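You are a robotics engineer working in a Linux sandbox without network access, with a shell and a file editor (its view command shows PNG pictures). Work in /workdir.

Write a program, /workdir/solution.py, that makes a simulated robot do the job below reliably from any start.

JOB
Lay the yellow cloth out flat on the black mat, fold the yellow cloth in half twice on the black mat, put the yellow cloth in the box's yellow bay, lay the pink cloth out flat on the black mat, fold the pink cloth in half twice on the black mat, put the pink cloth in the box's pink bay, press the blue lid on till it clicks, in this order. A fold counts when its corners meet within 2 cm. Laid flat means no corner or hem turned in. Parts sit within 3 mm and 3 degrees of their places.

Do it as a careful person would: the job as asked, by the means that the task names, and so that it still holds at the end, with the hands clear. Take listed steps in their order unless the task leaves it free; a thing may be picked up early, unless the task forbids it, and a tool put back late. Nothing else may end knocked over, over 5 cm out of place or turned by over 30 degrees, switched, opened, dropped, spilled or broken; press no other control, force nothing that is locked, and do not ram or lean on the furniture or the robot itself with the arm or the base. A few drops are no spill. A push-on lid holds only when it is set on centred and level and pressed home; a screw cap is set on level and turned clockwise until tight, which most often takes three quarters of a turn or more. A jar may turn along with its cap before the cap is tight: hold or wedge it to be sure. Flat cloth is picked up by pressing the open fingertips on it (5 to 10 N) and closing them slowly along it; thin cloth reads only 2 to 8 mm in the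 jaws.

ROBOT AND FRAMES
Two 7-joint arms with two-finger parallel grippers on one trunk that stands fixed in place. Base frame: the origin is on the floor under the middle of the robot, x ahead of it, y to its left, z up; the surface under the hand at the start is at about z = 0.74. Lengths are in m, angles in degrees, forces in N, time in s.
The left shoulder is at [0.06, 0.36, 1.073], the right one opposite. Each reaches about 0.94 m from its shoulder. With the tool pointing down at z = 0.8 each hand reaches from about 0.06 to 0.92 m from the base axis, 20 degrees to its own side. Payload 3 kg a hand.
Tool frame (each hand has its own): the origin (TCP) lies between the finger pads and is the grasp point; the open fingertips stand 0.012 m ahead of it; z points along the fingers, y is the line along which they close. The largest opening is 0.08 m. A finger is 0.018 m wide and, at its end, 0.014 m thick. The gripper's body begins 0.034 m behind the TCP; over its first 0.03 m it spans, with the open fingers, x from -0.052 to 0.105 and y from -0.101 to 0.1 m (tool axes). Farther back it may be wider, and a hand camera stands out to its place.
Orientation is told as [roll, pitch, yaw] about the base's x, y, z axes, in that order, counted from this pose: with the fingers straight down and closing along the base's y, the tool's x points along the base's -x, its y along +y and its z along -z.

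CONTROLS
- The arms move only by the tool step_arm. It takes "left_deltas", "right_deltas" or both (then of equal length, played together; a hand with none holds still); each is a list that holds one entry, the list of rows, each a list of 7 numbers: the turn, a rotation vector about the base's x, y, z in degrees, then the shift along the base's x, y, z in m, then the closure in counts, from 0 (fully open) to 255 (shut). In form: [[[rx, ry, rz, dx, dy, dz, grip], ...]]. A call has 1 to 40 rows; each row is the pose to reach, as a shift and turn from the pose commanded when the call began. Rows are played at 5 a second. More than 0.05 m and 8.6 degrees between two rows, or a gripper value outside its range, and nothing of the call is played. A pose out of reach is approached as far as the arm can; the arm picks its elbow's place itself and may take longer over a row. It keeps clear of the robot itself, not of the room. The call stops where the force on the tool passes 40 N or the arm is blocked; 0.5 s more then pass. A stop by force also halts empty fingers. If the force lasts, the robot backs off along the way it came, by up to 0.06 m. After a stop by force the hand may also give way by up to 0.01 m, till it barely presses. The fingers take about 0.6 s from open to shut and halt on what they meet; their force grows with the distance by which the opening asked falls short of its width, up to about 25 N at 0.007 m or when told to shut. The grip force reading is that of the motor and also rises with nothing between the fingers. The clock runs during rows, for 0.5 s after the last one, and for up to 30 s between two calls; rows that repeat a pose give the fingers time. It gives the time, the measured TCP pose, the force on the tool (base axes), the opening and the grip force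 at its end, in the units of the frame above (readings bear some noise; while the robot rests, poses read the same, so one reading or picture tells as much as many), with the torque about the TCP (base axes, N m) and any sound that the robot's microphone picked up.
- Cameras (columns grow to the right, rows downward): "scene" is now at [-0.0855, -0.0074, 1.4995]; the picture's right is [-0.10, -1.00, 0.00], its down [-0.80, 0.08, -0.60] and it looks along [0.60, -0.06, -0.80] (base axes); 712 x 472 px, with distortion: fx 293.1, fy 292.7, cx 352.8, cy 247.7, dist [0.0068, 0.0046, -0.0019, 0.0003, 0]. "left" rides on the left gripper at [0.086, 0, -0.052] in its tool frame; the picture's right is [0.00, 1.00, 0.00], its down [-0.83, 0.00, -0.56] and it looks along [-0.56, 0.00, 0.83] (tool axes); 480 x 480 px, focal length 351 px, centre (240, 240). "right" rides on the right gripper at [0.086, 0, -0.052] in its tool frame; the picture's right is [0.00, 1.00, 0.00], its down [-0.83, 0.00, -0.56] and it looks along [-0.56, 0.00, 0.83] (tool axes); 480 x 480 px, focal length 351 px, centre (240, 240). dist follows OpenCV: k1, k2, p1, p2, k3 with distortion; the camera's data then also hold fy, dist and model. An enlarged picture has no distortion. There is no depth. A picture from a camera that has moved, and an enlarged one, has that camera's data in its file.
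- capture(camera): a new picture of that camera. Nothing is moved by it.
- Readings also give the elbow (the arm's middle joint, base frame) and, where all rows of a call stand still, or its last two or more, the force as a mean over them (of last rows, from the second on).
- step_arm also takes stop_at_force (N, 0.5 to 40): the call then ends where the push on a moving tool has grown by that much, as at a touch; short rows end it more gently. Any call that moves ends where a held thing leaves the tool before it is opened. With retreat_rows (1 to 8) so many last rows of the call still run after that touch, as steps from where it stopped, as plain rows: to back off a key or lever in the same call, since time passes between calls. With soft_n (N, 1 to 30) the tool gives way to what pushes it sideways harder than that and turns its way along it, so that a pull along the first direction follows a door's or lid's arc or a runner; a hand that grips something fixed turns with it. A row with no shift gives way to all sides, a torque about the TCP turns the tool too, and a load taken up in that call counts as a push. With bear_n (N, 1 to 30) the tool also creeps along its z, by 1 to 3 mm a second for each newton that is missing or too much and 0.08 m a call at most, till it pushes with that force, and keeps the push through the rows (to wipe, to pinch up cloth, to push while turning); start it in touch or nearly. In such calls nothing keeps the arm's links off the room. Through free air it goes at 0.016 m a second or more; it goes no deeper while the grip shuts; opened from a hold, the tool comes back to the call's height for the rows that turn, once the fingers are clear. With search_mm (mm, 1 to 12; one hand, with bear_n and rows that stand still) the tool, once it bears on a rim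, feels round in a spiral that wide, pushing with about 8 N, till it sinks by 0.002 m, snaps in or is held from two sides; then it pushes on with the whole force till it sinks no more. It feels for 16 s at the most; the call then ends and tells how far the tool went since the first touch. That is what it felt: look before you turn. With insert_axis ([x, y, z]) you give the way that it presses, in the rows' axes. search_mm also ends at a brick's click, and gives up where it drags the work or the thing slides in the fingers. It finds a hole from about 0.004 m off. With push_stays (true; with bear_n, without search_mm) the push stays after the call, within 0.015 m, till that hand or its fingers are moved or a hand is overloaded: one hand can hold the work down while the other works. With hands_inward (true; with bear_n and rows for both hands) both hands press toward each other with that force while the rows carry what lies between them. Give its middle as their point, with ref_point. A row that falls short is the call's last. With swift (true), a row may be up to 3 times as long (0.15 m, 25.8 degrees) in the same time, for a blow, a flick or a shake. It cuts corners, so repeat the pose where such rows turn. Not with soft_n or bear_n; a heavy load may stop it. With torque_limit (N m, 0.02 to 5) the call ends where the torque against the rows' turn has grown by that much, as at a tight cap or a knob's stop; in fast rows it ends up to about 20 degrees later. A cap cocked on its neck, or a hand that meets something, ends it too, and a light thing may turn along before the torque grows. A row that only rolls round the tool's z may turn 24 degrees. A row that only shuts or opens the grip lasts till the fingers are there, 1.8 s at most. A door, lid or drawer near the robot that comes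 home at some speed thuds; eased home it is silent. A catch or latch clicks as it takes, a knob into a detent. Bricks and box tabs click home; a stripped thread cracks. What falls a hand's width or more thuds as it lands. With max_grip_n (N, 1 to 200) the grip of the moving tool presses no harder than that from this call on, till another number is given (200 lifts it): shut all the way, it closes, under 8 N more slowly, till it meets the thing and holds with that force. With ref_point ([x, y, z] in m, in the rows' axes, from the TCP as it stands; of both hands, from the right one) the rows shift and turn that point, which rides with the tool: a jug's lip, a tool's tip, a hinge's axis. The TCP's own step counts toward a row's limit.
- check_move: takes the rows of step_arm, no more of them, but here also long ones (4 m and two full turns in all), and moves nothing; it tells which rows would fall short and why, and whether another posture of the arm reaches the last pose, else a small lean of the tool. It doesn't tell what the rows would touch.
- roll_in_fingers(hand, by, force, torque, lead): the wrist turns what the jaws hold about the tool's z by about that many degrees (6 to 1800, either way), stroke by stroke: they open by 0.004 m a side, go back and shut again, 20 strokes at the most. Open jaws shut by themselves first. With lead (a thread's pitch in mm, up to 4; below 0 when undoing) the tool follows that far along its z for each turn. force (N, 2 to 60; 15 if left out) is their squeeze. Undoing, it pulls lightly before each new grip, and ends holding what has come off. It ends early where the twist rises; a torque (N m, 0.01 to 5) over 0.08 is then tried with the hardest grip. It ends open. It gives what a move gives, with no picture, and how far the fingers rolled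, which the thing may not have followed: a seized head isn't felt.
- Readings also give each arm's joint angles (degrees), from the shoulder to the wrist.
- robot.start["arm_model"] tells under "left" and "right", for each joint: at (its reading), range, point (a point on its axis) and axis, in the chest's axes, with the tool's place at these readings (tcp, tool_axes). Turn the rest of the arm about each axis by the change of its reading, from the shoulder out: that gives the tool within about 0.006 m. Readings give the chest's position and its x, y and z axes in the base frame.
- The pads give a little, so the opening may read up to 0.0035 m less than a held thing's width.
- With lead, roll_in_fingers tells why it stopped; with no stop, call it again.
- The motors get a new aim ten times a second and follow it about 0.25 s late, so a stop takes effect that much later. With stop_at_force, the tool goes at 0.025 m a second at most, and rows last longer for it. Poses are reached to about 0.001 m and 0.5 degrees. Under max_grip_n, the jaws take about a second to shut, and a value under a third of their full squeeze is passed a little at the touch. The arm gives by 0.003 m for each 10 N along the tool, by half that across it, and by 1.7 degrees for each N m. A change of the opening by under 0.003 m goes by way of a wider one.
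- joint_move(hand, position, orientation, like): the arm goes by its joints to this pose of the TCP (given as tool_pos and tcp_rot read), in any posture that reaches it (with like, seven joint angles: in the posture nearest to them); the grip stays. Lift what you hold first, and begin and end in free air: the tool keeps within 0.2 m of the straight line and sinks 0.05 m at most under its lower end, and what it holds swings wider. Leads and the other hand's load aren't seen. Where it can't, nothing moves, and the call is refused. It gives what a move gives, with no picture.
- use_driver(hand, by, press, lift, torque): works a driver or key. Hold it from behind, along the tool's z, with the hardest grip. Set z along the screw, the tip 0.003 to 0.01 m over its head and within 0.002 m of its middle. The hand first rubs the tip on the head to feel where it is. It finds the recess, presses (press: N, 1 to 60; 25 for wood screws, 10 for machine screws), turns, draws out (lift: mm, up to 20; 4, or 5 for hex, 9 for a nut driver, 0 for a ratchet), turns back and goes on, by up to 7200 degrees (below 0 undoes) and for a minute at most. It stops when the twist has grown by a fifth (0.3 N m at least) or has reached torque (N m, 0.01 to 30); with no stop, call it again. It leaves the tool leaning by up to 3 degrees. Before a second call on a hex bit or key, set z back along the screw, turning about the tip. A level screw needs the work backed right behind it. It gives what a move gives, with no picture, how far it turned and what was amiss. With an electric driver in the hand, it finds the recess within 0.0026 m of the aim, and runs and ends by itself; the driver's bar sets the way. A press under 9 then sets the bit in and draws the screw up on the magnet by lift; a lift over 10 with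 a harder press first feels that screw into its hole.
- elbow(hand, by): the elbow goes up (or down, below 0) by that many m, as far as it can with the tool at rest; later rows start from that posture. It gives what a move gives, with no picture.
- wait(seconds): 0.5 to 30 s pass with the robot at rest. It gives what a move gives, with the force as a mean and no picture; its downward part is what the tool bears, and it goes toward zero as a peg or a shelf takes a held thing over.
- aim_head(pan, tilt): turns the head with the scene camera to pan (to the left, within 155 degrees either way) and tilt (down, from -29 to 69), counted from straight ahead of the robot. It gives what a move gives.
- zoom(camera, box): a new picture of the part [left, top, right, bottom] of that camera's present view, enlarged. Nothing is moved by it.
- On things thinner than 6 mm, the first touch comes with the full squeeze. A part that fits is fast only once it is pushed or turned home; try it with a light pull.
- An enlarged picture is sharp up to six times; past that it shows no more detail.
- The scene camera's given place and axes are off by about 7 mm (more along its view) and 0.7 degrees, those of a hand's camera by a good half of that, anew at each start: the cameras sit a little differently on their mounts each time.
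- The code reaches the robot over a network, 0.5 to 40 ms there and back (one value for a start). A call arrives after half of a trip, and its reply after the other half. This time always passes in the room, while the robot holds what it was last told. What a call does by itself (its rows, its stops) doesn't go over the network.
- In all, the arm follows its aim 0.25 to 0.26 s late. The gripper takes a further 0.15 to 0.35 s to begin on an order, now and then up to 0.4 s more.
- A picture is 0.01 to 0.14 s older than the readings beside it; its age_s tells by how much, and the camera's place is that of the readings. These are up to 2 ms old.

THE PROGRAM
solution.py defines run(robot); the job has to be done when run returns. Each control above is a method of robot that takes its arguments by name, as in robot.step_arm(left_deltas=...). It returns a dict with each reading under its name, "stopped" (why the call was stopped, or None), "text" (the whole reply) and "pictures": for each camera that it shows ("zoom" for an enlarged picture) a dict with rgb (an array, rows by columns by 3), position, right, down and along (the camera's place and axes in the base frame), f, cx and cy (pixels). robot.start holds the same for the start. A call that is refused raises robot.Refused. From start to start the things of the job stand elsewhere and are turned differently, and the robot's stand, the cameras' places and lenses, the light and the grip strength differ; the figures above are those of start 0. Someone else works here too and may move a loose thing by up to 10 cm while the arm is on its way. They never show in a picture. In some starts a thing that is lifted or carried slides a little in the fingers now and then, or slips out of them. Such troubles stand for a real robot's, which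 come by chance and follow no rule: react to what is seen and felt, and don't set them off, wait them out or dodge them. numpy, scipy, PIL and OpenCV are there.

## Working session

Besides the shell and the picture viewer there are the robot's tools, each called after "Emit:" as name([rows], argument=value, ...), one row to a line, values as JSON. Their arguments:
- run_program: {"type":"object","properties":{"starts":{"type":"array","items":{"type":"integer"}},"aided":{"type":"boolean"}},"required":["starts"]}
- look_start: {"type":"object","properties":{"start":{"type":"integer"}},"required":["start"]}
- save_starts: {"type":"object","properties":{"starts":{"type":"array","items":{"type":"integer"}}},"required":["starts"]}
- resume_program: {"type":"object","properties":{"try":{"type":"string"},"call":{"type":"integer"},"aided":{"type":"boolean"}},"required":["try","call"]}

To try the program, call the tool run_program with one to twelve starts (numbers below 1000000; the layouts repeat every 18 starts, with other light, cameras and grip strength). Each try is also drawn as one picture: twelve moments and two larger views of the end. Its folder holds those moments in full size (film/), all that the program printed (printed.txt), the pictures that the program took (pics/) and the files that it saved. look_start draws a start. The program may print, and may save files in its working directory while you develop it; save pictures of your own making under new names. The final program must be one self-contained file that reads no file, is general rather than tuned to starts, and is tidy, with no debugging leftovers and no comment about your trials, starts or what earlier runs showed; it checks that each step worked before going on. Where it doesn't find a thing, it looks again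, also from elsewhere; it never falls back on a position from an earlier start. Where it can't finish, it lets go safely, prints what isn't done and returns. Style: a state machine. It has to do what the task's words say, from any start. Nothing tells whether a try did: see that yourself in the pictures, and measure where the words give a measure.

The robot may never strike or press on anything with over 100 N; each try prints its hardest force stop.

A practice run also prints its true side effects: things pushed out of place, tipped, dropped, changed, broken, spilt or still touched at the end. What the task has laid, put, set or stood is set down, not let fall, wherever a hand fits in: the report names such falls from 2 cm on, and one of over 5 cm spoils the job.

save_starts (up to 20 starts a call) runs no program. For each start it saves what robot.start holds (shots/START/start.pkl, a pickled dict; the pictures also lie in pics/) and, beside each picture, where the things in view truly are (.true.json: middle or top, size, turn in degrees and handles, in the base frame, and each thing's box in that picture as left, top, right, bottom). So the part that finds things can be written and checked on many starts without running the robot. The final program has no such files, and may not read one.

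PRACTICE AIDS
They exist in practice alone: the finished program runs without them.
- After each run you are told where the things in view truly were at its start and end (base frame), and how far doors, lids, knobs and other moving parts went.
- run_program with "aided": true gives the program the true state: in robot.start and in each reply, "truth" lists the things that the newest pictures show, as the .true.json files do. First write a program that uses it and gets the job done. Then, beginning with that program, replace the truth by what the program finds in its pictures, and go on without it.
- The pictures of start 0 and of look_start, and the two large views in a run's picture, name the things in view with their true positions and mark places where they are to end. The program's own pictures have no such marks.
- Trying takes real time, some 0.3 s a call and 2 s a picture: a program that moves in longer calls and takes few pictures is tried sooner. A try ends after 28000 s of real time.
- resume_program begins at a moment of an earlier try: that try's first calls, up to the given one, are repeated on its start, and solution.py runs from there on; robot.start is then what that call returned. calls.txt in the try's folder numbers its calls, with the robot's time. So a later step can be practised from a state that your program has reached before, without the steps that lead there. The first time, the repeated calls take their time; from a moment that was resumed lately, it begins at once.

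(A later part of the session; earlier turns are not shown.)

View /workdir/dev/m.png

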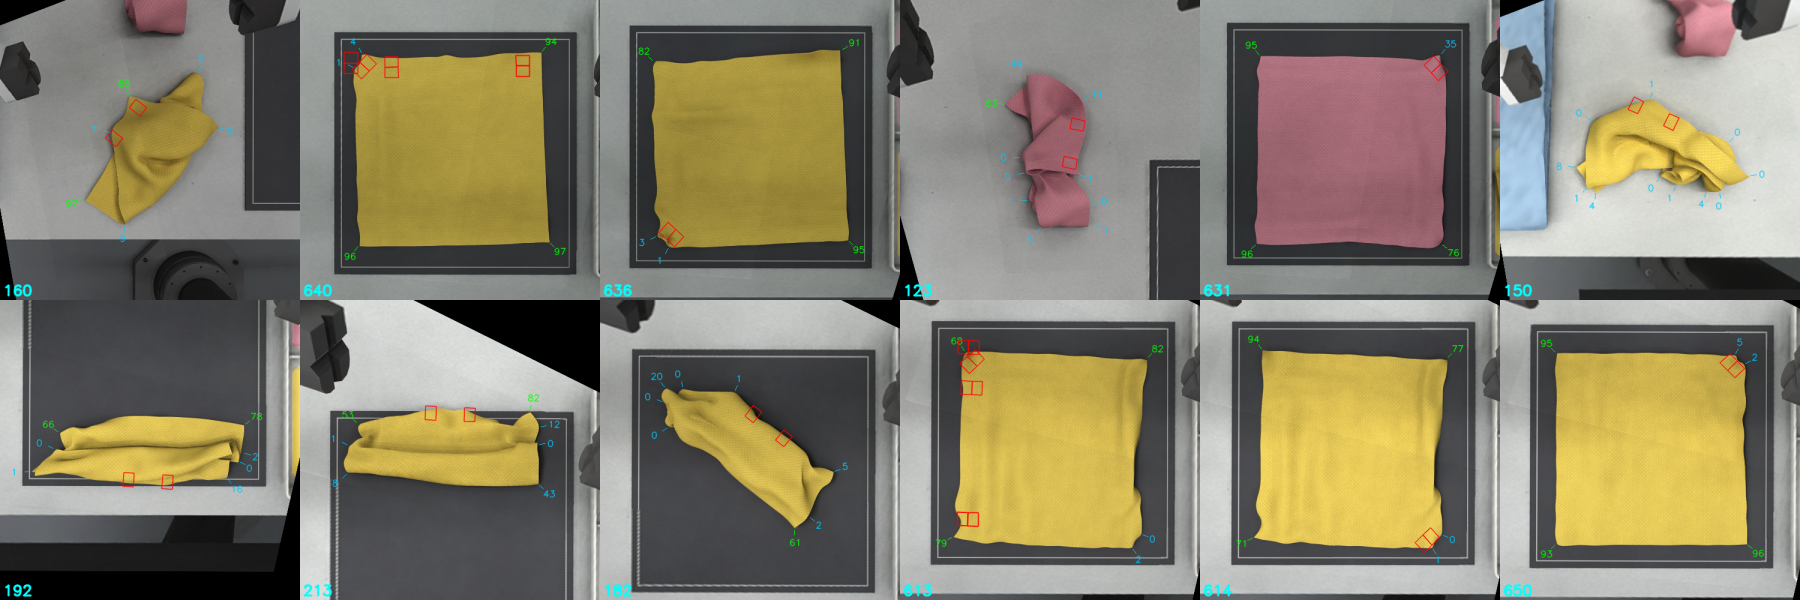

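```bash
cd /workdir/dev; wc -l p*.py; cat p8_run.py
```

```text
    67 p0_dev.py
   476 p1_core.py
   340 p2_cloth.py
   121 p3_box.py
   282 p4_plan.py
   488 p5_hands.py
    90 p6_judge.py
   220 p8_run.py
    22 p9_draw.py
  2106 total


# ---------------------------------------------------------------- the job

class Job:
    """The state machine: each state does or checks one step and names the next state."""

    MOST_PASSES = {"survey": 3, "begin_cloth": 3, "flatten": 70, "fold_once": 10, "check_strip": 20, "fold_again": 12,
                   "check_packet": 20, "stow": 8, "check_bay": 10, "close_box": 8, "check_lid": 4}
    AFTER_MISHAP = {"fold_once": "flatten", "fold_again": "check_strip", "stow": "check_packet"}

    def __init__(self, robot):
        self.robot = robot
        self.worker = Worker(robot)
        self.cloths = ["yellow", "pink"]
        self.closed = False
        self.passes = collections.Counter()
        self.sight = None
        self.place = None
        self.lid = None
        self.record = Record()

    def run(self, state="survey"):
        while state:
            self.passes[state] += 1
            if self.passes[state] > self.MOST_PASSES[state]:
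                break
            try:
                trace("STATE", state, self.passes[state], "t", round(self.worker.arms.reply["time_s"]))  # DEV
                state = getattr(self, state)()
            except (Mishap, self.robot.Refused) as trouble:
                print(f"{state}: {trouble}")
                self.let_go()
                state = self.AFTER_MISHAP.get(state, state)
        self.report()

    def let_go(self):
        """Set down whatever is held and raise the hands."""
        worker, self.sight = self.worker, None
        self.record.mishaps += 1
        try:
            if not self.cloths and worker.holds_lid():
                worker.lay_lid_aside()
            worker.put_down()
        except (Mishap, self.robot.Refused) as trouble:
            print(f"letting go: {trouble}")

    def report(self):
        undone = [f"folding the {colour} cloth and putting it in its bay" for colour in self.cloths]
        undone += [] if self.closed else ["pressing the lid on"]
        print("Not done: " + "; ".join(undone) if undone else "Done: both cloths are folded and boxed, the lid is on.")

    def look(self):
        """Look at the cloth in work, first where it is expected."""
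        place, self.place = self.worker.table.mat.centre if self.place is None else self.place, None
        self.sight = self.worker.find_cloth(self.cloths[0], place)
        trace("look", self.sight)  # DEV
        return self.sight

    # ---- the states

    def survey(self):
        worker = self.worker
        worker.table = Table(worker.find_mat(), None)
        worker.table.box = worker.find_box()
        trace("state", worker)  # DEV
        return "begin_cloth"

    def begin_cloth(self):
        self.record = Record()
        self.sight = self.worker.find_cloth(self.cloths[0])
        return "flatten"

    def flatten(self):
        """One move toward a flat cloth on the mat."""
        sight, self.sight = self.sight or self.look(), None
        if is_flat(sight) and lies_on(self.worker.table.mat, sight):
            self.sight, self.record = sight, Record()
            trace("img", "flat", draw_sight(sight))  # DEV
            return "fold_once"
        self.place = sight.centre
        if not (self.turn_corner_out(sight) or self.smooth(sight)):
            self.lay_anew(sight)
        self.place = None
        return "flatten"

    def turn_corner_out(self, sight):
        """Try the next remedy on a turned corner; False if there is no such corner or no remedy left."""
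        worker, table, ear = self.worker, self.worker.table, turned_corner(sight)
        while ear and self.record.remedies:
            remedy = self.record.remedies.pop(0)
            trace("ear", remedy, ear.corner, ear.depth)  # DEV
            trace("img", remedy, sight.views[1].from_above(Grid(ear.corner - ear.out * 0.06, 0.07, 0.0004), MAT_Z + 0.003))  # DEV
            if remedy in ("stroke", "cross-stroke"):
                if plan := table.plan_stroke(ear, *ear.hems[::1 if remedy == "stroke" else -1]):
                    worker.slide(*plan)
                    return True
            else:
                inset, axis, shift, gap = {"splay": (ear.depth + 0.011, perp(ear.out), 0.003, 0.04),
                                           "sweep": (2 * ear.depth + 0.022, ear.out, 0.03, 0.06)}[remedy]
                if plan := table.plan_parting(ear.corner - inset * ear.out, axis, shift * ear.out, gap):
                    worker.part_fingers(*plan, shift * ear.out, gap)
                    return True
        return False

    def smooth(self, sight):
        """Draw a nearly flat cloth along the mat; False if that promises nothing."""
        slide = self.record.worth_sliding(sight.area) and choose_slide(self.worker.table, sight)
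        if slide:
            trace("img", "slide", draw_sight(sight, [Grip(p[:2], p[5]) for poses in slide for p in poses.values()], gap=0.0))  # DEV
            self.record.slides.append(sight.area)
            self.worker.slide(*slide)
        return bool(slide)

    def lay_anew(self, sight):
        """Lift the cloth by the best hold that it offers, and lay it on the mat."""
        worker, table, last = self.worker, self.worker.table, self.record
        record = self.record = Record()
        tried = [] if last.slides else last.tried
        free = table.box.outside(sight.cells).min() > -0.01
        pluck = free and not last.plucked and is_roll(sight) and choose_drag(table, sight, sight.flanks(), tried)
        if spread := free and not pluck and choose_spread(table, sight, tried):
            trace("img", "spread", draw_sight(sight, list(spread[0].grips.values()), edges=list(sight.edges())))  # DEV
            record.tried = [grip.xy for grip in spread[0].grips.values()]
            worker.spread(*spread, sight.centre, gentle=sight.area > 0.048)
            record.tried = [worker.arms.aim[h][:2] for h in HANDS]
        elif drag := pluck or free and choose_drag(table, sight, sight.tips, tried):
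            trace("img", "pluck" if pluck else "drag", draw_sight(sight, [drag[1]], edges=list(sight.edges())))  # DEV
            record.tried, record.plucked = [drag[1].xy], bool(pluck)
            worker.drag(*drag)
            record.tried = [worker.arms.aim[drag[0]][:2]]
        else:
            trace("img", "fetch", draw_sight(sight))  # DEV
            worker.fetch(sight)

    def fold_once(self):
        self.worker.fold_square(self.sight)
        return "check_strip"

    def check_strip(self):
        sight = self.look()
        trace("shape", "strip", sight)  # DEV
        good = is_strip(sight) and lies_on(self.worker.table.mat, sight)
        return "fold_again" if good and self.record.mishaps < 3 else "flatten"

    def fold_again(self):
        self.worker.fold_strip(self.sight)
        self.record = Record()
        return "check_packet"

    def check_packet(self):
        sight = self.look()
        trace("shape", "packet", sight)  # DEV
        good = is_packet(sight) and lies_on(self.worker.table.mat, sight)
        return "stow" if good and self.record.mishaps < 4 else "flatten"

    def stow(self):
        worker = self.worker
        trace("corner", worker, self.sight.centre, Rectangle.around(self.sight.edge, SECOND_FOLD_YAW).corners()[1])  # DEV
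        worker.table.box = worker.find_box(worker.table.box)
        worker.stow(self.sight, self.cloths[0])
        self.sight = None
        return "check_bay"

    def check_bay(self):
        worker, colour = self.worker, self.cloths[0]
        worker.table.box = worker.find_box(worker.table.box)
        bay = bay_of(worker.table.box, colour)
        view = worker.look_down(bay.centre, FLOOR_Z, bay.yaw)
        trace("inbay", worker, view, bay)  # DEV
        if not lies_in_bay(view, bay, colour):
            self.place = bay.centre
            return "flatten"
        self.cloths.pop(0)
        self.passes.clear()
        return "begin_cloth" if self.cloths else "close_box"

    def close_box(self):
        worker = self.worker
        self.lid = worker.find_lid(self.lid)
        trace("lid", self.lid.centre, self.lid.yaw, self.lid.plate_z)  # DEV
        if self.lid.plate_z > PLATE_Z + 0.012:
            worker.take_lid(self.lid)
            raise Mishap("the lid lies askew on something")
        worker.table.box = worker.find_box(worker.table.box)
        worker.take_lid(self.lid)
        if not worker.press_lid_on():
            raise Mishap("the lid did not click")
        worker.leave_lid()
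        return "check_lid"

    def check_lid(self):
        worker = self.worker
        self.lid = worker.find_lid(worker.table.box)
        trace("lid off", self.lid.centre - worker.table.box.centre, wrap(self.lid.yaw - worker.table.box.yaw, 180), self.lid.plate_z)  # DEV
        if abs(self.lid.plate_z - HOME_PLATE_Z) > 0.008:
            return "close_box"
        self.closed = True
        worker.go_to({})
        return None


class Record:
    """What has been tried on the cloth since its last step forward."""

    def __init__(self):
        self.tried = []
        self.slides = []
        self.remedies = ["stroke", "splay", "sweep", "cross-stroke"]
        self.plucked = False
        self.mishaps = 0

    def worth_sliding(self, area):
        """Whether the cloth is open enough for a slide, and the slides so far have helped."""
        gaining = not self.slides or (len(self.slides) < 3 and area > min(self.slides[-1] + 0.001, 0.061))
        return area > 0.047 and gaining


def run(robot):
    Job(robot).run()
```

```bash
cd /workdir/dev; cat p6_judge.py; cat p0_dev.py; cat mk.sh
```

```text
# ---------------------------------------------------------------- judging a cloth and choosing the next move

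def side_lengths(corners):
    return np.linalg.norm(corners - np.roll(corners, 1, 0), axis=1)


def lies_on(mat, sight):
    return mat.outside(sight.edge).max() < -0.002


def is_flat(sight):
    """Whether the cloth shows as a whole square with four real corners."""
    if sight.area < 0.055:
        return False
    tips = sight.corners_by(0)
    corners = np.array([tip.xy for tip in tips])
    sides = side_lengths(corners)
    stray = np.min([np.abs(cross(unit(corners[k] - corners[k - 1]), sight.edge - corners[k])) for k in range(4)], 0)
    skew = abs(dist(corners[0], corners[2]) - dist(corners[1], corners[3]))
    trace("   flat? stray, sides, skew", stray.max(), sides, skew, np.array([t.belief for t in tips]).round(2))  # DEV
    return (stray.max() < 0.007 and np.ptp(sides) < 0.01 and sides.min() > 0.24 and skew < 0.015
            and min(tip.belief for tip in tips) > 0.3)


def is_strip(sight):
    """Whether the outline is that of a cloth folded once, corner on corner."""
    width, length = sorted(sight.rectangle.size)
    return 0.118 < width < 0.137 and 0.245 < length < 0.27 and sight.area > 0.9 * width * length


def is_packet(sight):
    """Whether the outline is that of a cloth folded twice, corner on corner."""
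    size = sight.rectangle.size
    return 0.115 < size.min() and size.max() < 0.14 and sight.area > 0.88 * size.prod()


def choose_slide(table, sight):
    """The slide that promises to smooth the cloth most, or None."""
    options = []
    for belief, a, b in sight.edges():
        plan = belief > 0.4 and dist(a.xy, b.xy) > 0.22 and table.plan_slide(sight, a, b)
        if plan:
            first, last = (np.mean([poses[h][:2] for h in HANDS], 0) for poses in plan)
            shortfall = CLOTH_SIZE - sight.area / dist(a.xy, b.xy)
            options.append((belief + 8 * dist(first, last) + 10 * shortfall - abs(plan[0]["left"][5] + 90) / 200, plan))
    return max(options, key=lambda option: option[0])[1] if options else None


def turned_corner(sight):
    """The one corner that keeps the cloth from lying flat, or None."""
    ear = sight.worst_corner() if sight.area > 0.061 else None
    return ear if ear and 0.006 < ear.depth < 0.032 else None


def is_roll(sight):
    """Whether the cloth lies pleated or rolled along its weave, with no hem free to take."""
    width, length = sorted(sight.rectangle.size)
    return width < 0.125 and 0.2 < length < 0.3 and all(belief < 0.7 for belief, _, _ in sight.edges())


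def choose_spread(table, sight, tried):
    """The two tips most likely to be the ends of one hem, as (pair, way), or None."""
    options = [(belief, a, b) for belief, a, b in sight.edges() if dist(a.xy, b.xy) > 0.125]
    options += [(np.interp(dist(a.xy, b.xy), [0.24, 0.32], [0.15, 0.3]), a, b)
                for a, b in itertools.combinations(sight.tips, 2) if dist(a.xy, b.xy) > 0.24]
    options = [(value * (0.35 if was_tried(a, tried) and was_tried(b, tried) else 1.0), a, b) for value, a, b in options]
    best, chosen = 0.0, None
    for value, a, b in sorted(options, key=lambda option: -option[0])[:6]:
        plan = value >= max(best, 0.15) and table.plan_spread(sight, a, b)
        if plan and value * (1.1 - 0.07 * plan[0]) > best:
            best, chosen = value * (1.1 - 0.07 * plan[0]), plan[1:]
    return chosen


def choose_drag(table, sight, tips, tried):
    """The tip most likely to be a corner, as (hand, grip, tip), or None."""
    def promise(tip):
        return tip.belief + 2 * dist(tip.xy, sight.centre) - 0.7 * was_tried(tip, tried)

    for tip in sorted(tips, key=promise, reverse=True):
        plan = table.plan_drag(sight, tip)
        if plan:
            return (*plan, tip)
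    return None


def was_tried(tip, places):
    return any(dist(tip.xy, place) < 0.055 for place in places)


import pickle, time
_T0 = time.time()
CAP = [1300]; _H = []; _N = [0]; _O = [0]
def _write(name, im):
    cv2.imwrite(name + ".jpg", im[..., ::-1], [cv2.IMWRITE_JPEG_QUALITY, 92])
def trace(kind, *a):
    if kind == "step":
        arms, opt = a; l = arms.reply
        print("   . t=%.1f r%.0f" % (l["time_s"], time.time() - _T0), *["%s %s %s F%s w%.4f g%.0f" % (h[0].upper(), np.round(l[h + "_tool_pos"], 3).tolist(), np.round(l[h + "_tcp_rot"]).astype(int).tolist(), np.round(l[h + "_contact_force"]).astype(int).tolist(), l[h + "_grip_width"], l[h + "_grip_force"]) for h in ("left", "right")], opt or "", ("STOP:" + l["stopped"][:150]) if l["stopped"] else "", *[s[:200] for s in l["text"].split("\n") if s and not s.startswith(("time_s", "left_", "right_", "chest", "head", "left joints", "right joints", "stopped in", "force stops", "stops so"))], flush=True)
    elif kind == "STATE":
        print(kind, *a, flush=True)
        if a[-1] > CAP[0]: raise SystemExit("sim time cap")
    elif kind == "calib":
        x, r, n = a
        print("calib mat", np.round(x[:4], 4), "rms %.2f" % np.sqrt(np.mean(np.minimum(r[:-18] ** 2, 4))), n, np.round(x[4:] * 1000, 1).tolist())
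    elif kind == "state":
        w = a[0]; t = w.table
        print("RESTORE", repr(dict(error={k: v.round(5).tolist() for k, v in w.eyes.error.items()}, mat=[*t.mat.centre.round(4).tolist(), round(t.mat.yaw, 2)], box=[*t.box.centre.round(4).tolist(), round(t.box.yaw, 2)])))
    elif kind == "look":
        s = a[0]; r = s.rectangle
        print("   area %.4f %s yaw %.0f fill %.3f at %s" % (s.area, r.size.round(4), r.yaw, s.area / r.size.prod(), r.centre.round(3)))
    elif kind == "shape":
        name, s = a
        if name in ("strip", "notch"):
            r = Rectangle.around(s.edge, -40)
            u, v = np.meshgrid(np.arange(-0.15, 0.15, 0.0003), np.arange(0.085, -0.085, -0.0003))
            _write("%02d_%s" % (_N[0], name), s.views[0].sample(r.at(np.stack([u, v], -1)), MAT_Z + 0.003))
        else:
            _write("%02d_%s" % (_N[0], name), s.views[0 if name == "packet" else 1].from_above(Grid(s.centre, 0.1, 0.0003), MAT_Z + 0.006))
    elif kind == "hem":
        im = a[0].copy(); k = np.arange(0, len(im), 6)
        im[k, a[1][k]] = (0, 255, 0); im[k, a[2][k]] = (0, 0, 255)
        im = cv2.resize(im.transpose(1, 0, 2), None, fx=2.5, fy=1, interpolation=cv2.INTER_NEAREST)
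        cv2.putText(im, "%.3f" % a[3], (5, 200), 0, 0.6, (255, 255, 255), 1); _O[0] += 1; _H.append(im)
        if "DEVDIR" not in globals(): _write("%02d_hem%02d" % (_N[0], _O[0]), im)
    elif kind == "corner":
        w, mid, c = a; out = unit(c - mid)
        h = "left" if mid[1] > w.table.mat.centre[1] - 0.1 else "right"
        v = w.pictures_from({h: vantage(h, np.array([*(c + out * 0.10), 0.97]), [*c, 0.748])})[0]
        z = w.eyes.zoom_on(v, with_height(Rectangle(c, 0, (0.09, 0.09)).corners(), 0.748))
        g = Grid(c - out * 0.012, 0.04, 0.00016); im = z.from_above(g, 0.748).copy()
        cv2.line(im, (10, 485), (10 + 125, 485), (0, 255, 0), 3)
        _write("%02d_corner" % _N[0], im)
    elif kind == "inbay":
        w, v, bay = a; z = w.eyes.zoom_on(v, with_height(bay.corners(0.012), FLOOR_Z)); trace("save", "inbay", dict(whole=v, fine=z, bay=bay))
        im = z.from_above(Grid(bay.centre, 0.1, 0.0003), FLOOR_Z + 0.006).copy(); cv2.line(im, (10, 650), (77, 650), (0, 255, 0), 3); _write("%02d_bay" % _N[0], im)
    elif kind == "save":
        _N[0] += 1
        name = "%02d_%s" % (_N[0], a[0])
        def plain(o):
            if isinstance(o, View):
                d = dict(o.__dict__); d["rgb"] = cv2.imencode(".png", o.rgb)[1]; return ("View", d)
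            if isinstance(o, Rectangle): return ("Rect", dict(o.__dict__))
            if isinstance(o, (list, tuple)): return [plain(i) for i in o]
            if isinstance(o, dict): return {k: plain(v) for k, v in o.items()}
            return o
        pickle.dump(plain(a[1]), open(name + ".pkl", "wb")); print("saved", name, "real %.0f" % (time.time() - _T0))
    elif kind == "own":
        _O[0] += 1; cv2.imwrite("%02d_own%02d%s.jpg" % (_N[0], _O[0], a[1][0]), a[0].eyes.zoom(a[1], [130, 200, 350, 420]).rgb[..., ::-1])
    elif kind == "hang":
        if a[0].arms.aim["left"][1] - a[0].arms.aim["right"][1] < 0.14: [_write("%02d_hang%s" % (_N[0], h[0]), a[0].eyes.zoom(h, [60, 30, 420, 390]).rgb) for h in HANDS]
    elif kind == "img":
        print("  ", a[0], _N[0]); _write("%02d_%s" % (_N[0], a[0]), a[1])
    else:
        print(kind, *[np.round(i, 4).tolist() if isinstance(i, (np.ndarray, float)) else i for i in a], flush=True)
#!/bin/bash
cd /workdir/dev
cat $(ls p[1-7]_*.py) p0_dev.py p9_draw.py > lib.py
if [ -n "$1" ]; then cat lib.py "$@" > ../solution.py; else cat lib.py p8_run.py > ../solution.py; fi
echo '
_run = run
def run(robot):
    try: _run(robot)
    except (Mishap, SystemExit) as e: print("MISHAP", e)
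    finally: print("\n" * 3 + " " * 1500 + ".")' >> ../solution.py
python3 -m py_compile ../solution.py
```

```bash
cd /workdir/dev; cat p5_hands.py
```

```text
# ---------------------------------------------------------------- getting about and looking

class Explorer:
    """Moves through free air and finds the things of the job."""

    def __init__(self, robot):
        self.robot = robot
        self.arms, self.eyes = Arms(robot), Eyes(robot)
        self.table = None

    def go_to(self, goals, rest=0):
        """Move through free air; a hand without a goal stands aside."""
        arms = self.arms
        low = {h: arms.shifted(h, dz=max(0.835 - arms.aim[h][2], 0.0)) for h in HANDS}
        goals = {h: goals[h] if h in goals else parked(h) for h in HANDS}
        if max(dist(goals[h][:3], arms.aim[h][:3]) + dist(goals[h][3:], arms.aim[h][3:]) / 300 for h in HANDS) > 0.006:
            rise = [low] if min(arms.aim[h][2] for h in HANDS) < 0.82 else []
            arms.travel(ways_of(rise + route(low, goals)), rest)

    def pictures_from(self, stance):
        """The hand cameras' views from these poses, with the fingers open."""
        self.arms.gap = {h: OPEN for h in HANDS}
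        self.go_to(stance, rest=2)
        return [self.eyes.capture(hand) for hand in stance]

    def look_down(self, place, z, yaw=0.0):
        """The right hand's view of a place from high above it."""
        eye = np.array([*place, z + 0.36])
        return self.pictures_from({"right": vantage("right", eye, [*place, z], wrap(yaw, 180))})[0]

    def views_around(self):
        """Views of the table from ever new places."""
        self.go_to({}, rest=2)
        yield self.eyes.capture("scene")
        for x, y in itertools.product((0.5, 0.75), (0.35, 0.0, -0.35)):
            hand = "left" if y >= 0 else "right"
            eye = np.array([x - 0.05, y + SIDE[hand] * 0.08, 1.2])
            yield self.pictures_from({hand: vantage(hand, eye, [x, y, TABLE_Z])})[0]
        self.go_to({})
        for pan in (30, -30, 0):
            self.robot.aim_head(pan=pan, tilt=52)
            yield self.eyes.capture("scene")

    def search(self, name, spot, inspect, hint=None):
        """What `inspect` makes of the hinted place, or else of a place that `spot` finds in a wider view."""
        guesses = itertools.chain([hint], map(spot, self.views_around()))
        for guess in guesses:
            found = None if guess is None else inspect(guess)
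            if found is not None:
                return found
        raise Mishap(f"the {name} is not in sight")

    def find_mat(self):
        """The mat, measured from five places that also calibrate the cameras."""
        def inspect(mat):
            (x, y), target = mat.centre, [*mat.centre, MAT_Z]
            self.go_to({})
            views = [self.eyes.zoom_on(self.eyes.capture("scene"), with_height(mat.corners(0.04), MAT_Z))]
            views += self.pictures_from({h: aimed([min(x - 0.02, 0.58), y + SIDE[h] * 0.26, MAT_Z + 0.36], target,
                                                  -SIDE[h] * 90) for h in HANDS})
            views += self.pictures_from(side_by_side(mat.centre))
            return calibrate(self.eyes, views, mat)

        return self.search("black mat", spot_mat, inspect)

    def find_box(self, hint=None):
        def inspect(guess):
            view = self.look_down(guess.centre, RIM_Z, guess.yaw)
            guess = spot_box(view)
            if guess is None:
                return None
            fine = self.eyes.zoom_on(view, with_height(guess.corners(0.02), RIM_Z))
            trace("save", "box", dict(whole=view, fine=fine))  # DEV
            return fit_outline(fine, guess, RIM_Z, bright_line, (0.014, 0.004))

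        return self.search("box", spot_box, inspect, hint)

    def find_lid(self, hint=None):
        def inspect(guess):
            view = self.look_down(guess.centre, LID_SIGHT_Z, guess.yaw)
            guess = spot_lid(view)
            trace("save", "lid", dict(whole=view))  # DEV
            seen = guess and fit_outline(view, guess, LID_SIGHT_Z, end_of_blue, (0.03, 0.004))
            return seen and Lid(view, seen)

        return self.search("lid", spot_lid, inspect, hint)

    def find_cloth(self, colour, hint=None):
        sight = self.search(f"{colour} cloth", lambda view: spot_cloth(view, colour),
                            lambda place: self.look_at(colour, place), hint)
        self.table.clutter = sight.clutter()
        return sight

    def look_at(self, colour, place):
        """The cloth near a place, seen from two sides; None if it is not wholly in view."""
        aside = place[1] - self.table.mat.centre[1]
        if abs(aside) < 0.15:
            stances = [side_by_side(place)]
        else:
            hand = "left" if aside > 0 else "right"
            stances = [{hand: vantage(hand, np.array([place[0], place[1] + dy, MAT_Z + 0.34]), [*place, MAT_Z])}
                       for dy in (-0.1, 0.1)]
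        views = []
        for stance in stances:
            for whole in self.pictures_from(stance):
                mask = cloth_mask(whole, colour, (whole.eye[2] - MAT_Z) / whole.focal[0])
                if mask is None or mask.sum() < 2000 or mask.sum() > mask[2:-2, 2:-2].sum():
                    return None
                views.append(self.eyes.sharpen(whole, mask))
        trace("save", "sight", dict(views=views, colour=colour, mat=self.table.mat, box=self.table.box))  # DEV
        return Sight(views, colour)


def side_by_side(place):
    """Poses from which both hands look at a place between them."""
    return {h: aimed([min(place[0], 0.52), place[1] + SIDE[h] * 0.14, MAT_Z + 0.38], [*place, MAT_Z]) for h in HANDS}


# ---------------------------------------------------------------- handling a cloth

CLOTH_GRIP_N = 9
PRESS_N = 5
FOLD_GAP = 0.037
HEM_GAP = 0.0608
LEAST_BARED = 0.0068
SPINE_INSET = -0.001
SCOOP_REACH = 0.036
SCOOP_LEAN = 9
HEM_CLEARANCE = 0.003
STRIP_LEAN = 22
BEND_ALLOWANCE = 0.003
FINGERTIPS = (130, 200, 350, 420)
LANDING_LEAN = 16
FIRST_FOLD_YAW = 50
SECOND_FOLD_YAW = -45


class ClothHandler(Explorer):
    """Pinches, spreads, folds and stows a cloth."""

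    def set_jaws(self, gaps):
        self.arms.set_gap(gaps, max_grip_n=CLOTH_GRIP_N if self.holding() else 200)

    def holding(self):
        return [h for h in HANDS if self.arms.gap[h] == 0 and self.arms.width(h) > 0.001]

    # ---- taking hold and letting go

    def touch_down(self, hands, push=PRESS_N):
        arms = self.arms
        for _ in range(4):
            arms.play({h: [arms.aim[h]] * 3 for h in hands}, bear_n=push)
            if all(arms.force(h)[2] > push / 3 for h in hands):
                return

    def set_fingertips(self, poses, push=PRESS_N):
        self.arms.move({h: [drawn_back(p, d) for d in (0.024, 0.012, 0.005)] for h, p in poses.items()})
        self.touch_down(poses, push)

    def work_jaws(self, hands, gap, push=PRESS_N):
        """Close or open the fingers while their tips press on the cloth."""
        arms = self.arms
        for _ in range(4):
            if arms.play({h: [arms.aim[h]] for h in hands}, {h: [gap] for h in hands},
                         bear_n=push, max_grip_n=CLOTH_GRIP_N * push / PRESS_N):
                break

    def close_on_cloth(self, hands):
        """Close the pressed fingertips along the cloth, and lift a little to feel what stays in them."""
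        arms = self.arms
        self.work_jaws(hands, 0.0)
        trace("widths", [arms.width(h) for h in hands])  # DEV
        thick = [h for h in hands if arms.width(h) > 0.006]
        if thick:
            arms.play({h: [arms.aim[h]] * 5 for h in thick}, bear_n=2, max_grip_n=2 * CLOTH_GRIP_N)
            trace("widths+", [arms.width(h) for h in hands])  # DEV
        lifted = {h: arms.shifted(h, dz=0.014) for h in hands}
        arms.move(lifted, rest=2) or arms.move(lifted, rest=2)
        trace("lifted", [arms.width(h) for h in hands])  # DEV

    def pinch(self, poses, gaps, deeper):
        """Pinch the cloth up at these poses; a hand that comes up empty tries once more, shifted by `deeper`."""
        arms = self.arms
        self.set_jaws(gaps)
        self.go_to({h: above(p, 0.075) for h, p in poses.items()})
        self.set_fingertips(poses)
        self.close_on_cloth(poses)
        empty = [h for h in poses if h not in self.holding()]
        if empty:
            again = {h: poses[h] + [*deeper[h], 0, 0, 0, 0] for h in empty}
            arms.move({h: above(again[h], 0.04) for h in empty})
            self.set_jaws({h: gaps[h] + 0.008 for h in empty})
            self.set_fingertips(again)
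            self.close_on_cloth(empty)
        if any(h not in self.holding() for h in poses):
            raise Mishap("a pinch came up empty")

    def carry(self, stages, **options):
        """Move through these stages with the cloth in hand."""
        arms, hands = self.arms, list(stages[0])
        for _ in range(3):
            done = arms.move(ways_of(stages), **options)
            if any(h not in self.holding() for h in hands):
                raise Mishap("the cloth slipped from a hand")
            if done:
                return
            stages = stages[int(np.argmin([dist(s[hands[0]][:3], arms.aim[hands[0]][:3]) for s in stages])):]
        raise Mishap(arms.reply["stopped"] or "a pose was out of reach")

    def release(self, hands, gap=0.036):
        arms = self.arms
        arms.set_gap({h: gap for h in hands})
        arms.move({h: [arms.shifted(h, dz=0.015), arms.shifted(h, dz=0.08)] for h in hands})

    def put_down(self):
        """After a mishap: lay whatever cloth is still held on the mat, let go and rise."""
        arms, hands = self.arms, self.holding()
        if hands and max(arms.aim[h][2] for h in hands) > PINCH_Z + 0.03:
            for h in set(HANDS) - set(hands):
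                arms.move({h: [arms.shifted(h, dz=0.05), parked(h)]})
            middle = np.mean([arms.aim[h][:2] for h in hands], 0)
            way = unit(np.mean([SHOULDER[h][:2] for h in hands], 0) - self.table.mat.centre)
            top = 1.09 if len(hands) == 1 else 1.0
            for place, z in ((middle, top), (self.table.mat.centre - 0.18 * way, top),
                             (self.table.mat.centre + 0.13 * way, PINCH_Z + 0.008)):
                shift = place - np.mean([arms.aim[h][:2] for h in hands], 0)
                stage = {h: within_reach(h, pose(arms.aim[h][:2] + shift, z, arms.aim[h][5])) for h in hands}
                arms.move(stage) or arms.move(stage)
        arms.set_gap({h: max(arms.gap[h], 0.036) for h in HANDS})
        arms.move({h: arms.shifted(h, dz=max(0.86 - arms.aim[h][2], 0.0)) for h in HANDS})

    # ---- laying flat

    def shake(self, hands, heights):
        arms = self.arms
        arms.play({h: [arms.shifted(h, dz=dz) for dz in heights] for h in hands}, swift=True)

    def drag(self, hand, grip, tip):
        """Lift the cloth by one tip and trail it across the mat."""
        _, hang, laid = self.table.plan_trail(hand, grip.yaw, tip.out)
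        self.pinch({hand: pose(grip.xy, PINCH_Z, grip.yaw)}, {hand: grip.gap}, {hand: -0.012 * tip.out})
        lifted = within_reach(hand, pose(grip.xy * 0.8 + hang[:2] * 0.2, 1.05, grip.yaw))
        self.carry([{hand: lifted}, {hand: hang}], step=0.07, turn=16, swift=True)
        self.shake([hand], (0.07, -0.03, 0.07, -0.03, 0.07, 0, 0, 0))
        self.carry([{hand: above(laid, 0.008)}, {hand: laid}])
        self.release([hand])

    def stretch(self, pair, limit=0.31):
        """Draw the hands apart till the cloth is taut between them."""
        arms = self.arms
        line = arms.aim["left"][:3] - arms.aim["right"][:3]
        grow = unit(line) * (limit - np.linalg.norm(line)) / 2
        arms.move({h: arms.shifted(h, *(SIDE[h] * grow)) for h in HANDS}, step=0.01, stop_at_force=1.5)
        pair.span = dist(arms.aim["left"][:2], arms.aim["right"][:2]) - 0.003
        trace("span", pair.span)  # DEV
        if len(self.holding()) < 2:
            raise Mishap("the cloth slipped from a hand")

    def spread(self, pair, way, body, gentle):
        """Lift the cloth by two tips, stretch it, shake it out and trail it along the mat."""
        table, grips, yaw = self.table, pair.grips, self.table.mat.yaw
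        forward = way * direction(yaw)
        end = table.landing_for(pair, way)
        self.pinch(pair.pinches(), {h: grips[h].gap for h in HANDS},
                   {h: 0.01 * unit(body - grips[h].xy) for h in HANDS})
        pair.span -= 0.003
        self.carry(pair.swing(end - TRAIL * forward, yaw, (0.1, 0.27)))
        self.stretch(pair)
        wider = table.landing_for(pair, way)
        end = table.mat.at([0.03 * way, 0.03]) if wider is None else wider
        if not gentle:
            self.carry([pair.at(end - TRAIL * forward, yaw, 0.27)])
            self.shake(HANDS, (0.06, -0.02, 0.06, -0.02, 0.04, 0, 0))
        last = [pair.at(end + forward * ahead, yaw, height) for ahead, height in ((0.012, 0.038), (0.0, 0.012))]
        self.carry([pair.at(end - TRAIL * forward, yaw, 0.245),
                    *({h: leaned(p, forward, LANDING_LEAN) for h, p in stage.items()} for stage in last)])
        self.release(HANDS)

    def slide(self, first, last, gap=0.0, push=4):
        """Press the fingertips on the cloth and draw it along."""
        arms = self.arms
        self.set_jaws({h: gap for h in first})
        self.go_to({h: above(p, 0.06) for h, p in first.items()})
        self.set_fingertips(first, push)
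        for _ in range(3):
            if arms.move({h: above(p, arms.aim[h][2] - p[2]) for h, p in last.items()}, step=0.008, bear_n=push):
                break
        arms.move({h: [arms.shifted(h, dz=0.015), arms.shifted(h, dz=0.07)] for h in first})

    def part_fingers(self, hand, p, shift, gap):
        """Press the shut fingertips on the cloth and open them along it, while the hand shifts."""
        arms = self.arms
        self.set_jaws({hand: 0.0})
        self.go_to({hand: above(p, 0.06)})
        self.set_fingertips({hand: p})
        shares = np.linspace(0, 1, round(gap / 0.008) + 1)[1:]
        arms.play({hand: [arms.shifted(hand, *(shift * k)) for k in shares]}, {hand: list(gap * shares)}, bear_n=PRESS_N)
        arms.play({hand: [arms.aim[hand]] * 2})
        arms.move({hand: [arms.shifted(hand, dz=0.015), arms.shifted(hand, dz=0.07)]})

    # ---- folding

    def gather_ridge(self, poses, gap):
        """Gather the cloth at both ends of a line across it; whether both hands hold a clean ridge."""
        arms = self.arms
        self.set_jaws({h: gap for h in HANDS})
        self.go_to({h: above(p, 0.075) for h, p in poses.items()})
        self.set_fingertips(poses)
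        self.close_on_cloth(HANDS)
        return all(0.001 < arms.width(h) < 0.016 for h in HANDS)

    def ungather(self, poses, gap):
        """Spread a gathered ridge out again."""
        self.arms.move({h: above(p, 0.005) for h, p in poses.items()})
        self.touch_down(HANDS)
        self.work_jaws(HANDS, gap)
        self.arms.move({h: drawn_back(self.arms.aim[h], 0.03) for h in HANDS})

    def hang_fold(self, pair, gap, centre, yaw, way, run_up):
        """Lift the pinched middle line so that the cloth's halves hang, and trail them down on the mat."""
        arms, half, ridge = self.arms, CLOTH_SIZE / 2, gap / 2
        forward, top = way * direction(yaw), half - ridge + 0.032
        end = centre + forward * (half / 2 - ridge + 0.011)
        self.carry([pair.at(pair.centre, pair.yaw, top)], step=0.03)
        trace("hang", self)  # DEV
        self.carry(pair.swing(end - forward * (top + run_up), yaw, (top, top))[1:], rest=3)
        self.carry([pair.at(end - forward * short, yaw, height)
                    for short, height in ((run_up - 0.025, 0.028), (0.002, 0.016), (0.0, 0.008))], step=0.025)
        arms.set_gap({h: 0.024 for h in HANDS})
        arms.move({h: [arms.shifted(h, *(forward * ahead), up)
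                       for ahead, up in ((ridge - 0.011, 0.01), (ridge - 0.002, 0.03), (ridge, 0.08))] for h in HANDS})

    def fold_square(self, sight):
        """Halve the flat cloth; the strip comes to lie aslant, with its open side to the left."""
        left, right = sight.side_middles(0)
        across = unit(left - right)
        pair = Pair({"left": Grip(left - across * 0.012), "right": Grip(right + across * 0.012)})
        if not self.gather_ridge(pair.pinches(), FOLD_GAP):
            self.ungather(pair.pinches(), FOLD_GAP)
            raise Mishap("the cloth's middle was not pinched up")
        self.hang_fold(pair, FOLD_GAP, self.table.mat.centre + [0, 0.008], FIRST_FOLD_YAW, -1, run_up=0.04)

    def bare_lower_hem(self, colour, hem, inward):
        """Shift the middle of the strip's upper hem till both fingertips have room on the lower layer."""
        yaw = wrap(heading(inward), about=-90)
        for spring in (0.003, 0.003, 0.004, 0.005, 0.006):
            whole = self.pictures_from({"left": aimed([*(hem - inward * 0.04), MAT_Z + 0.17], [*hem, MAT_Z], yaw)})[0]
            close = self.eyes.zoom_on(whole, with_height(Rectangle(hem, yaw, (0.06, 0.11)).corners(), MAT_Z))
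            upper, square, bared = bared_hem(close, colour, hem, inward)
            hem = upper - inward * bared.mean()
            trace("bared", bared, round(wrap(heading(square) - yaw), 1))  # DEV
            if bared.min() > LEAST_BARED:
                return upper, square
            pushes = np.maximum(LEAST_BARED + 0.002 + spring - bared, 0.0)
            turn = math.degrees((pushes[0] - pushes[1]) / (2 * HEM_FINGER))
            first, last = ({"left": trailing(upper + square * (0.004 + push), wrap(heading(square), about=-90) + turned,
                                             inward, 10)} for push, turned in ((0.0, 0.0), (pushes.mean(), turn)))
            self.slide(first, last, gap=HEM_GAP)
        raise Mishap("the strip's lower hem does not come free")

    def fold_strip(self, sight):
        """Halve the strip; the packet comes to lie with this fold toward the box."""
        hem, spine = sight.side_middles(FIRST_FOLD_YAW - 90)
        inward = unit(spine - hem)
        spare = -BEND_ALLOWANCE * perp(inward)
        upper, square = self.bare_lower_hem(sight.colour, hem + spare, inward)
        pair = Pair({"left": Grip(upper - square * HEM_CLEARANCE), "right": Grip(spine - inward * SPINE_INSET + spare)},
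                    {"left": wrap(heading(square) - heading(inward)), "right": 0.0}, STRIP_LEAN)
        gathered = self.gather_ridge(pair.pinches(), HEM_GAP)
        trace("own", self, "left"); trace("own", self, "right")  # DEV
        if not gathered or hem_left_lying(self.eyes.zoom("left", FINGERTIPS), sight.colour):
            self.ungather(pair.pinches(), HEM_GAP)
            raise Mishap("the strip's lower layer was not pinched up")
        self.hang_fold(pair, HEM_GAP, self.table.mat.centre + [0.005, 0.01], SECOND_FOLD_YAW, 1, run_up=0.07)

    # ---- stowing

    def scoop(self, point, out, yaw):
        """Hold the packet down with one finger while the other sweeps in under its edge."""
        arms, gap, push = self.arms, SCOOP_REACH + 0.007, 6
        p = leaned(pose(point + out * (0.009 - gap / 2), PINCH_Z + 0.005, yaw), -out, SCOOP_LEAN)
        self.set_jaws({"right": gap})
        self.go_to({"right": above(p, 0.07)})
        self.set_fingertips({"right": p}, push)
        start = arms.aim["right"]
        for _ in range(3):
            gaps = [g for g in np.linspace(gap, 0, 7)[1:] if g < arms.width("right") - 0.002] or [0.0]
            rows = [start + [*(-out * (gap - g) / 2), 0, 0, 0, 0] for g in gaps]
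            if arms.play({"right": rows}, {"right": gaps}, bear_n=push, max_grip_n=2 * CLOTH_GRIP_N):
                break
        arms.play({"right": [arms.aim["right"]] * 2})
        trace("scooped", arms.width("right")); trace("own", self, "right")  # DEV
        if "right" not in self.holding():
            raise Mishap("the packet's edge was missed")

    def stow(self, sight, colour):
        """Draw the packet by the middle of its last fold over the box's wall and into the bay."""
        arms = self.arms
        packet = Rectangle.around(sight.edge, SECOND_FOLD_YAW)
        out = packet.axes[0]
        self.scoop(sight.edge_toward(packet.centre, out), out, wrap(heading(out) + 90, 180))
        self.carry([{"right": p} for p in self.table.plan_stow(arms.aim["right"], out, colour)], step=0.025)
        arms.set_gap({"right": 0.02})
        arms.move({"right": [arms.shifted("right", dz=0.015), arms.shifted("right", dz=0.08)]})

    def fetch(self, sight):
        """Pinch the cloth up wherever there is room for the fingers, and bring it to the mat."""
        arms, box = self.arms, self.table.box
        inside = -np.min([bay_of(box, colour).outside(sight.cells) for colour in BAY_PLACE], 0)
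        room = np.maximum(box.outside(sight.cells), inside)
        depth = sight.grid.read(ndimage.distance_transform_edt(sight.cover), sight.cells) * sight.grid.cell
        place = sight.cells[np.argmax(np.minimum(room, 0.045) * 3 + np.minimum(depth, 0.04))]
        hand = "left" if place[1] > self.table.mat.centre[1] else "right"
        p = within_reach(hand, pose(place, PINCH_Z, wrap(box.yaw, 180)))
        self.set_jaws({hand: PINCH_GAP})
        self.go_to({hand: above(p, 0.1)})
        arms.move({hand: above(p, -0.004)}, step=0.02, stop_at_force=3)
        self.touch_down([hand])
        self.close_on_cloth([hand])
        if hand not in self.holding():
            raise Mishap("a pinch came up empty")
        self.carry([{hand: within_reach(hand, pose(place, 1.09, p[5]))}])
        self.put_down()


# ---------------------------------------------------------------- handling the lid

HANDLE_GAP = 0.06
HANDLE_WIDTH = (0.015, 0.026)
CARRY_Z = 0.82
LID_PRESS_N = 30


class LidHandler(Explorer):
    """Takes the lid by its handle and presses it on the box."""

    def holds_lid(self):
        return self.arms.gap["right"] == 0 and HANDLE_WIDTH[0] < self.arms.width("right") < HANDLE_WIDTH[1]

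    def take_lid(self, lid):
        arms = self.arms
        grasp = pose(lid.centre, lid.plate_z + TIP, lid.yaw)
        arms.set_gap({"right": HANDLE_GAP}, max_grip_n=200)
        self.go_to({"right": above(grasp, 0.12)}, rest=2)
        if not lid.still_there(self.eyes.capture("right")):
            raise Mishap("the lid has been moved")
        arms.go({"right": above(grasp, 0.04)})
        arms.move({"right": above(grasp, 0.008)}, step=0.01, stop_at_force=3)
        arms.move({"right": arms.shifted("right", dz=-0.016)}, step=0.002, stop_at_force=3)
        arms.move({"right": arms.shifted("right", dz=0.003)})
        arms.play({"right": [arms.aim["right"]] * 3}, {"right": [0.0] * 3})
        if not self.holds_lid():
            raise Mishap("the lid's handle was missed")

    def carry_lid(self, place, yaw):
        """Carry the lid just over the height of the box's rim and lower it till it touches."""
        arms = self.arms
        lifted = arms.shifted("right", dz=max(CARRY_Z - arms.aim["right"][2], 0.01))
        over = pose(place, CARRY_Z, wrap(yaw, 180))
        arms.go({"right": [lifted, over]}, step=0.03, rest=3)
        if not self.holds_lid():
            raise Mishap("the lid slipped from the hand")
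        arms.move({"right": pose(place, PLATE_Z + TIP - 0.004, over[5])}, step=0.005, stop_at_force=6)

    def press_lid_on(self):
        """Set the lid on the box and feel it home; whether it clicked."""
        arms, box = self.arms, self.table.box
        arms.heard = ""
        self.carry_lid(box.centre, box.yaw)
        if arms.aim["right"][2] > RIM_Z + TIP:
            arms.play({"right": [arms.aim["right"]] * 6}, bear_n=LID_PRESS_N, search_mm=3)
        trace("heard", arms.heard, arms.aim["right"])  # DEV
        return "snap" in arms.heard or "click" in arms.heard

    def leave_lid(self):
        arms = self.arms
        arms.set_gap({"right": HANDLE_GAP})
        arms.move({"right": arms.shifted("right", dz=0.06)})

    def lay_lid_aside(self):
        self.carry_lid(self.table.mat.centre, self.table.box.yaw)
        self.leave_lid()


class Worker(ClothHandler, LidHandler):
    """All the robot's skills."""
```

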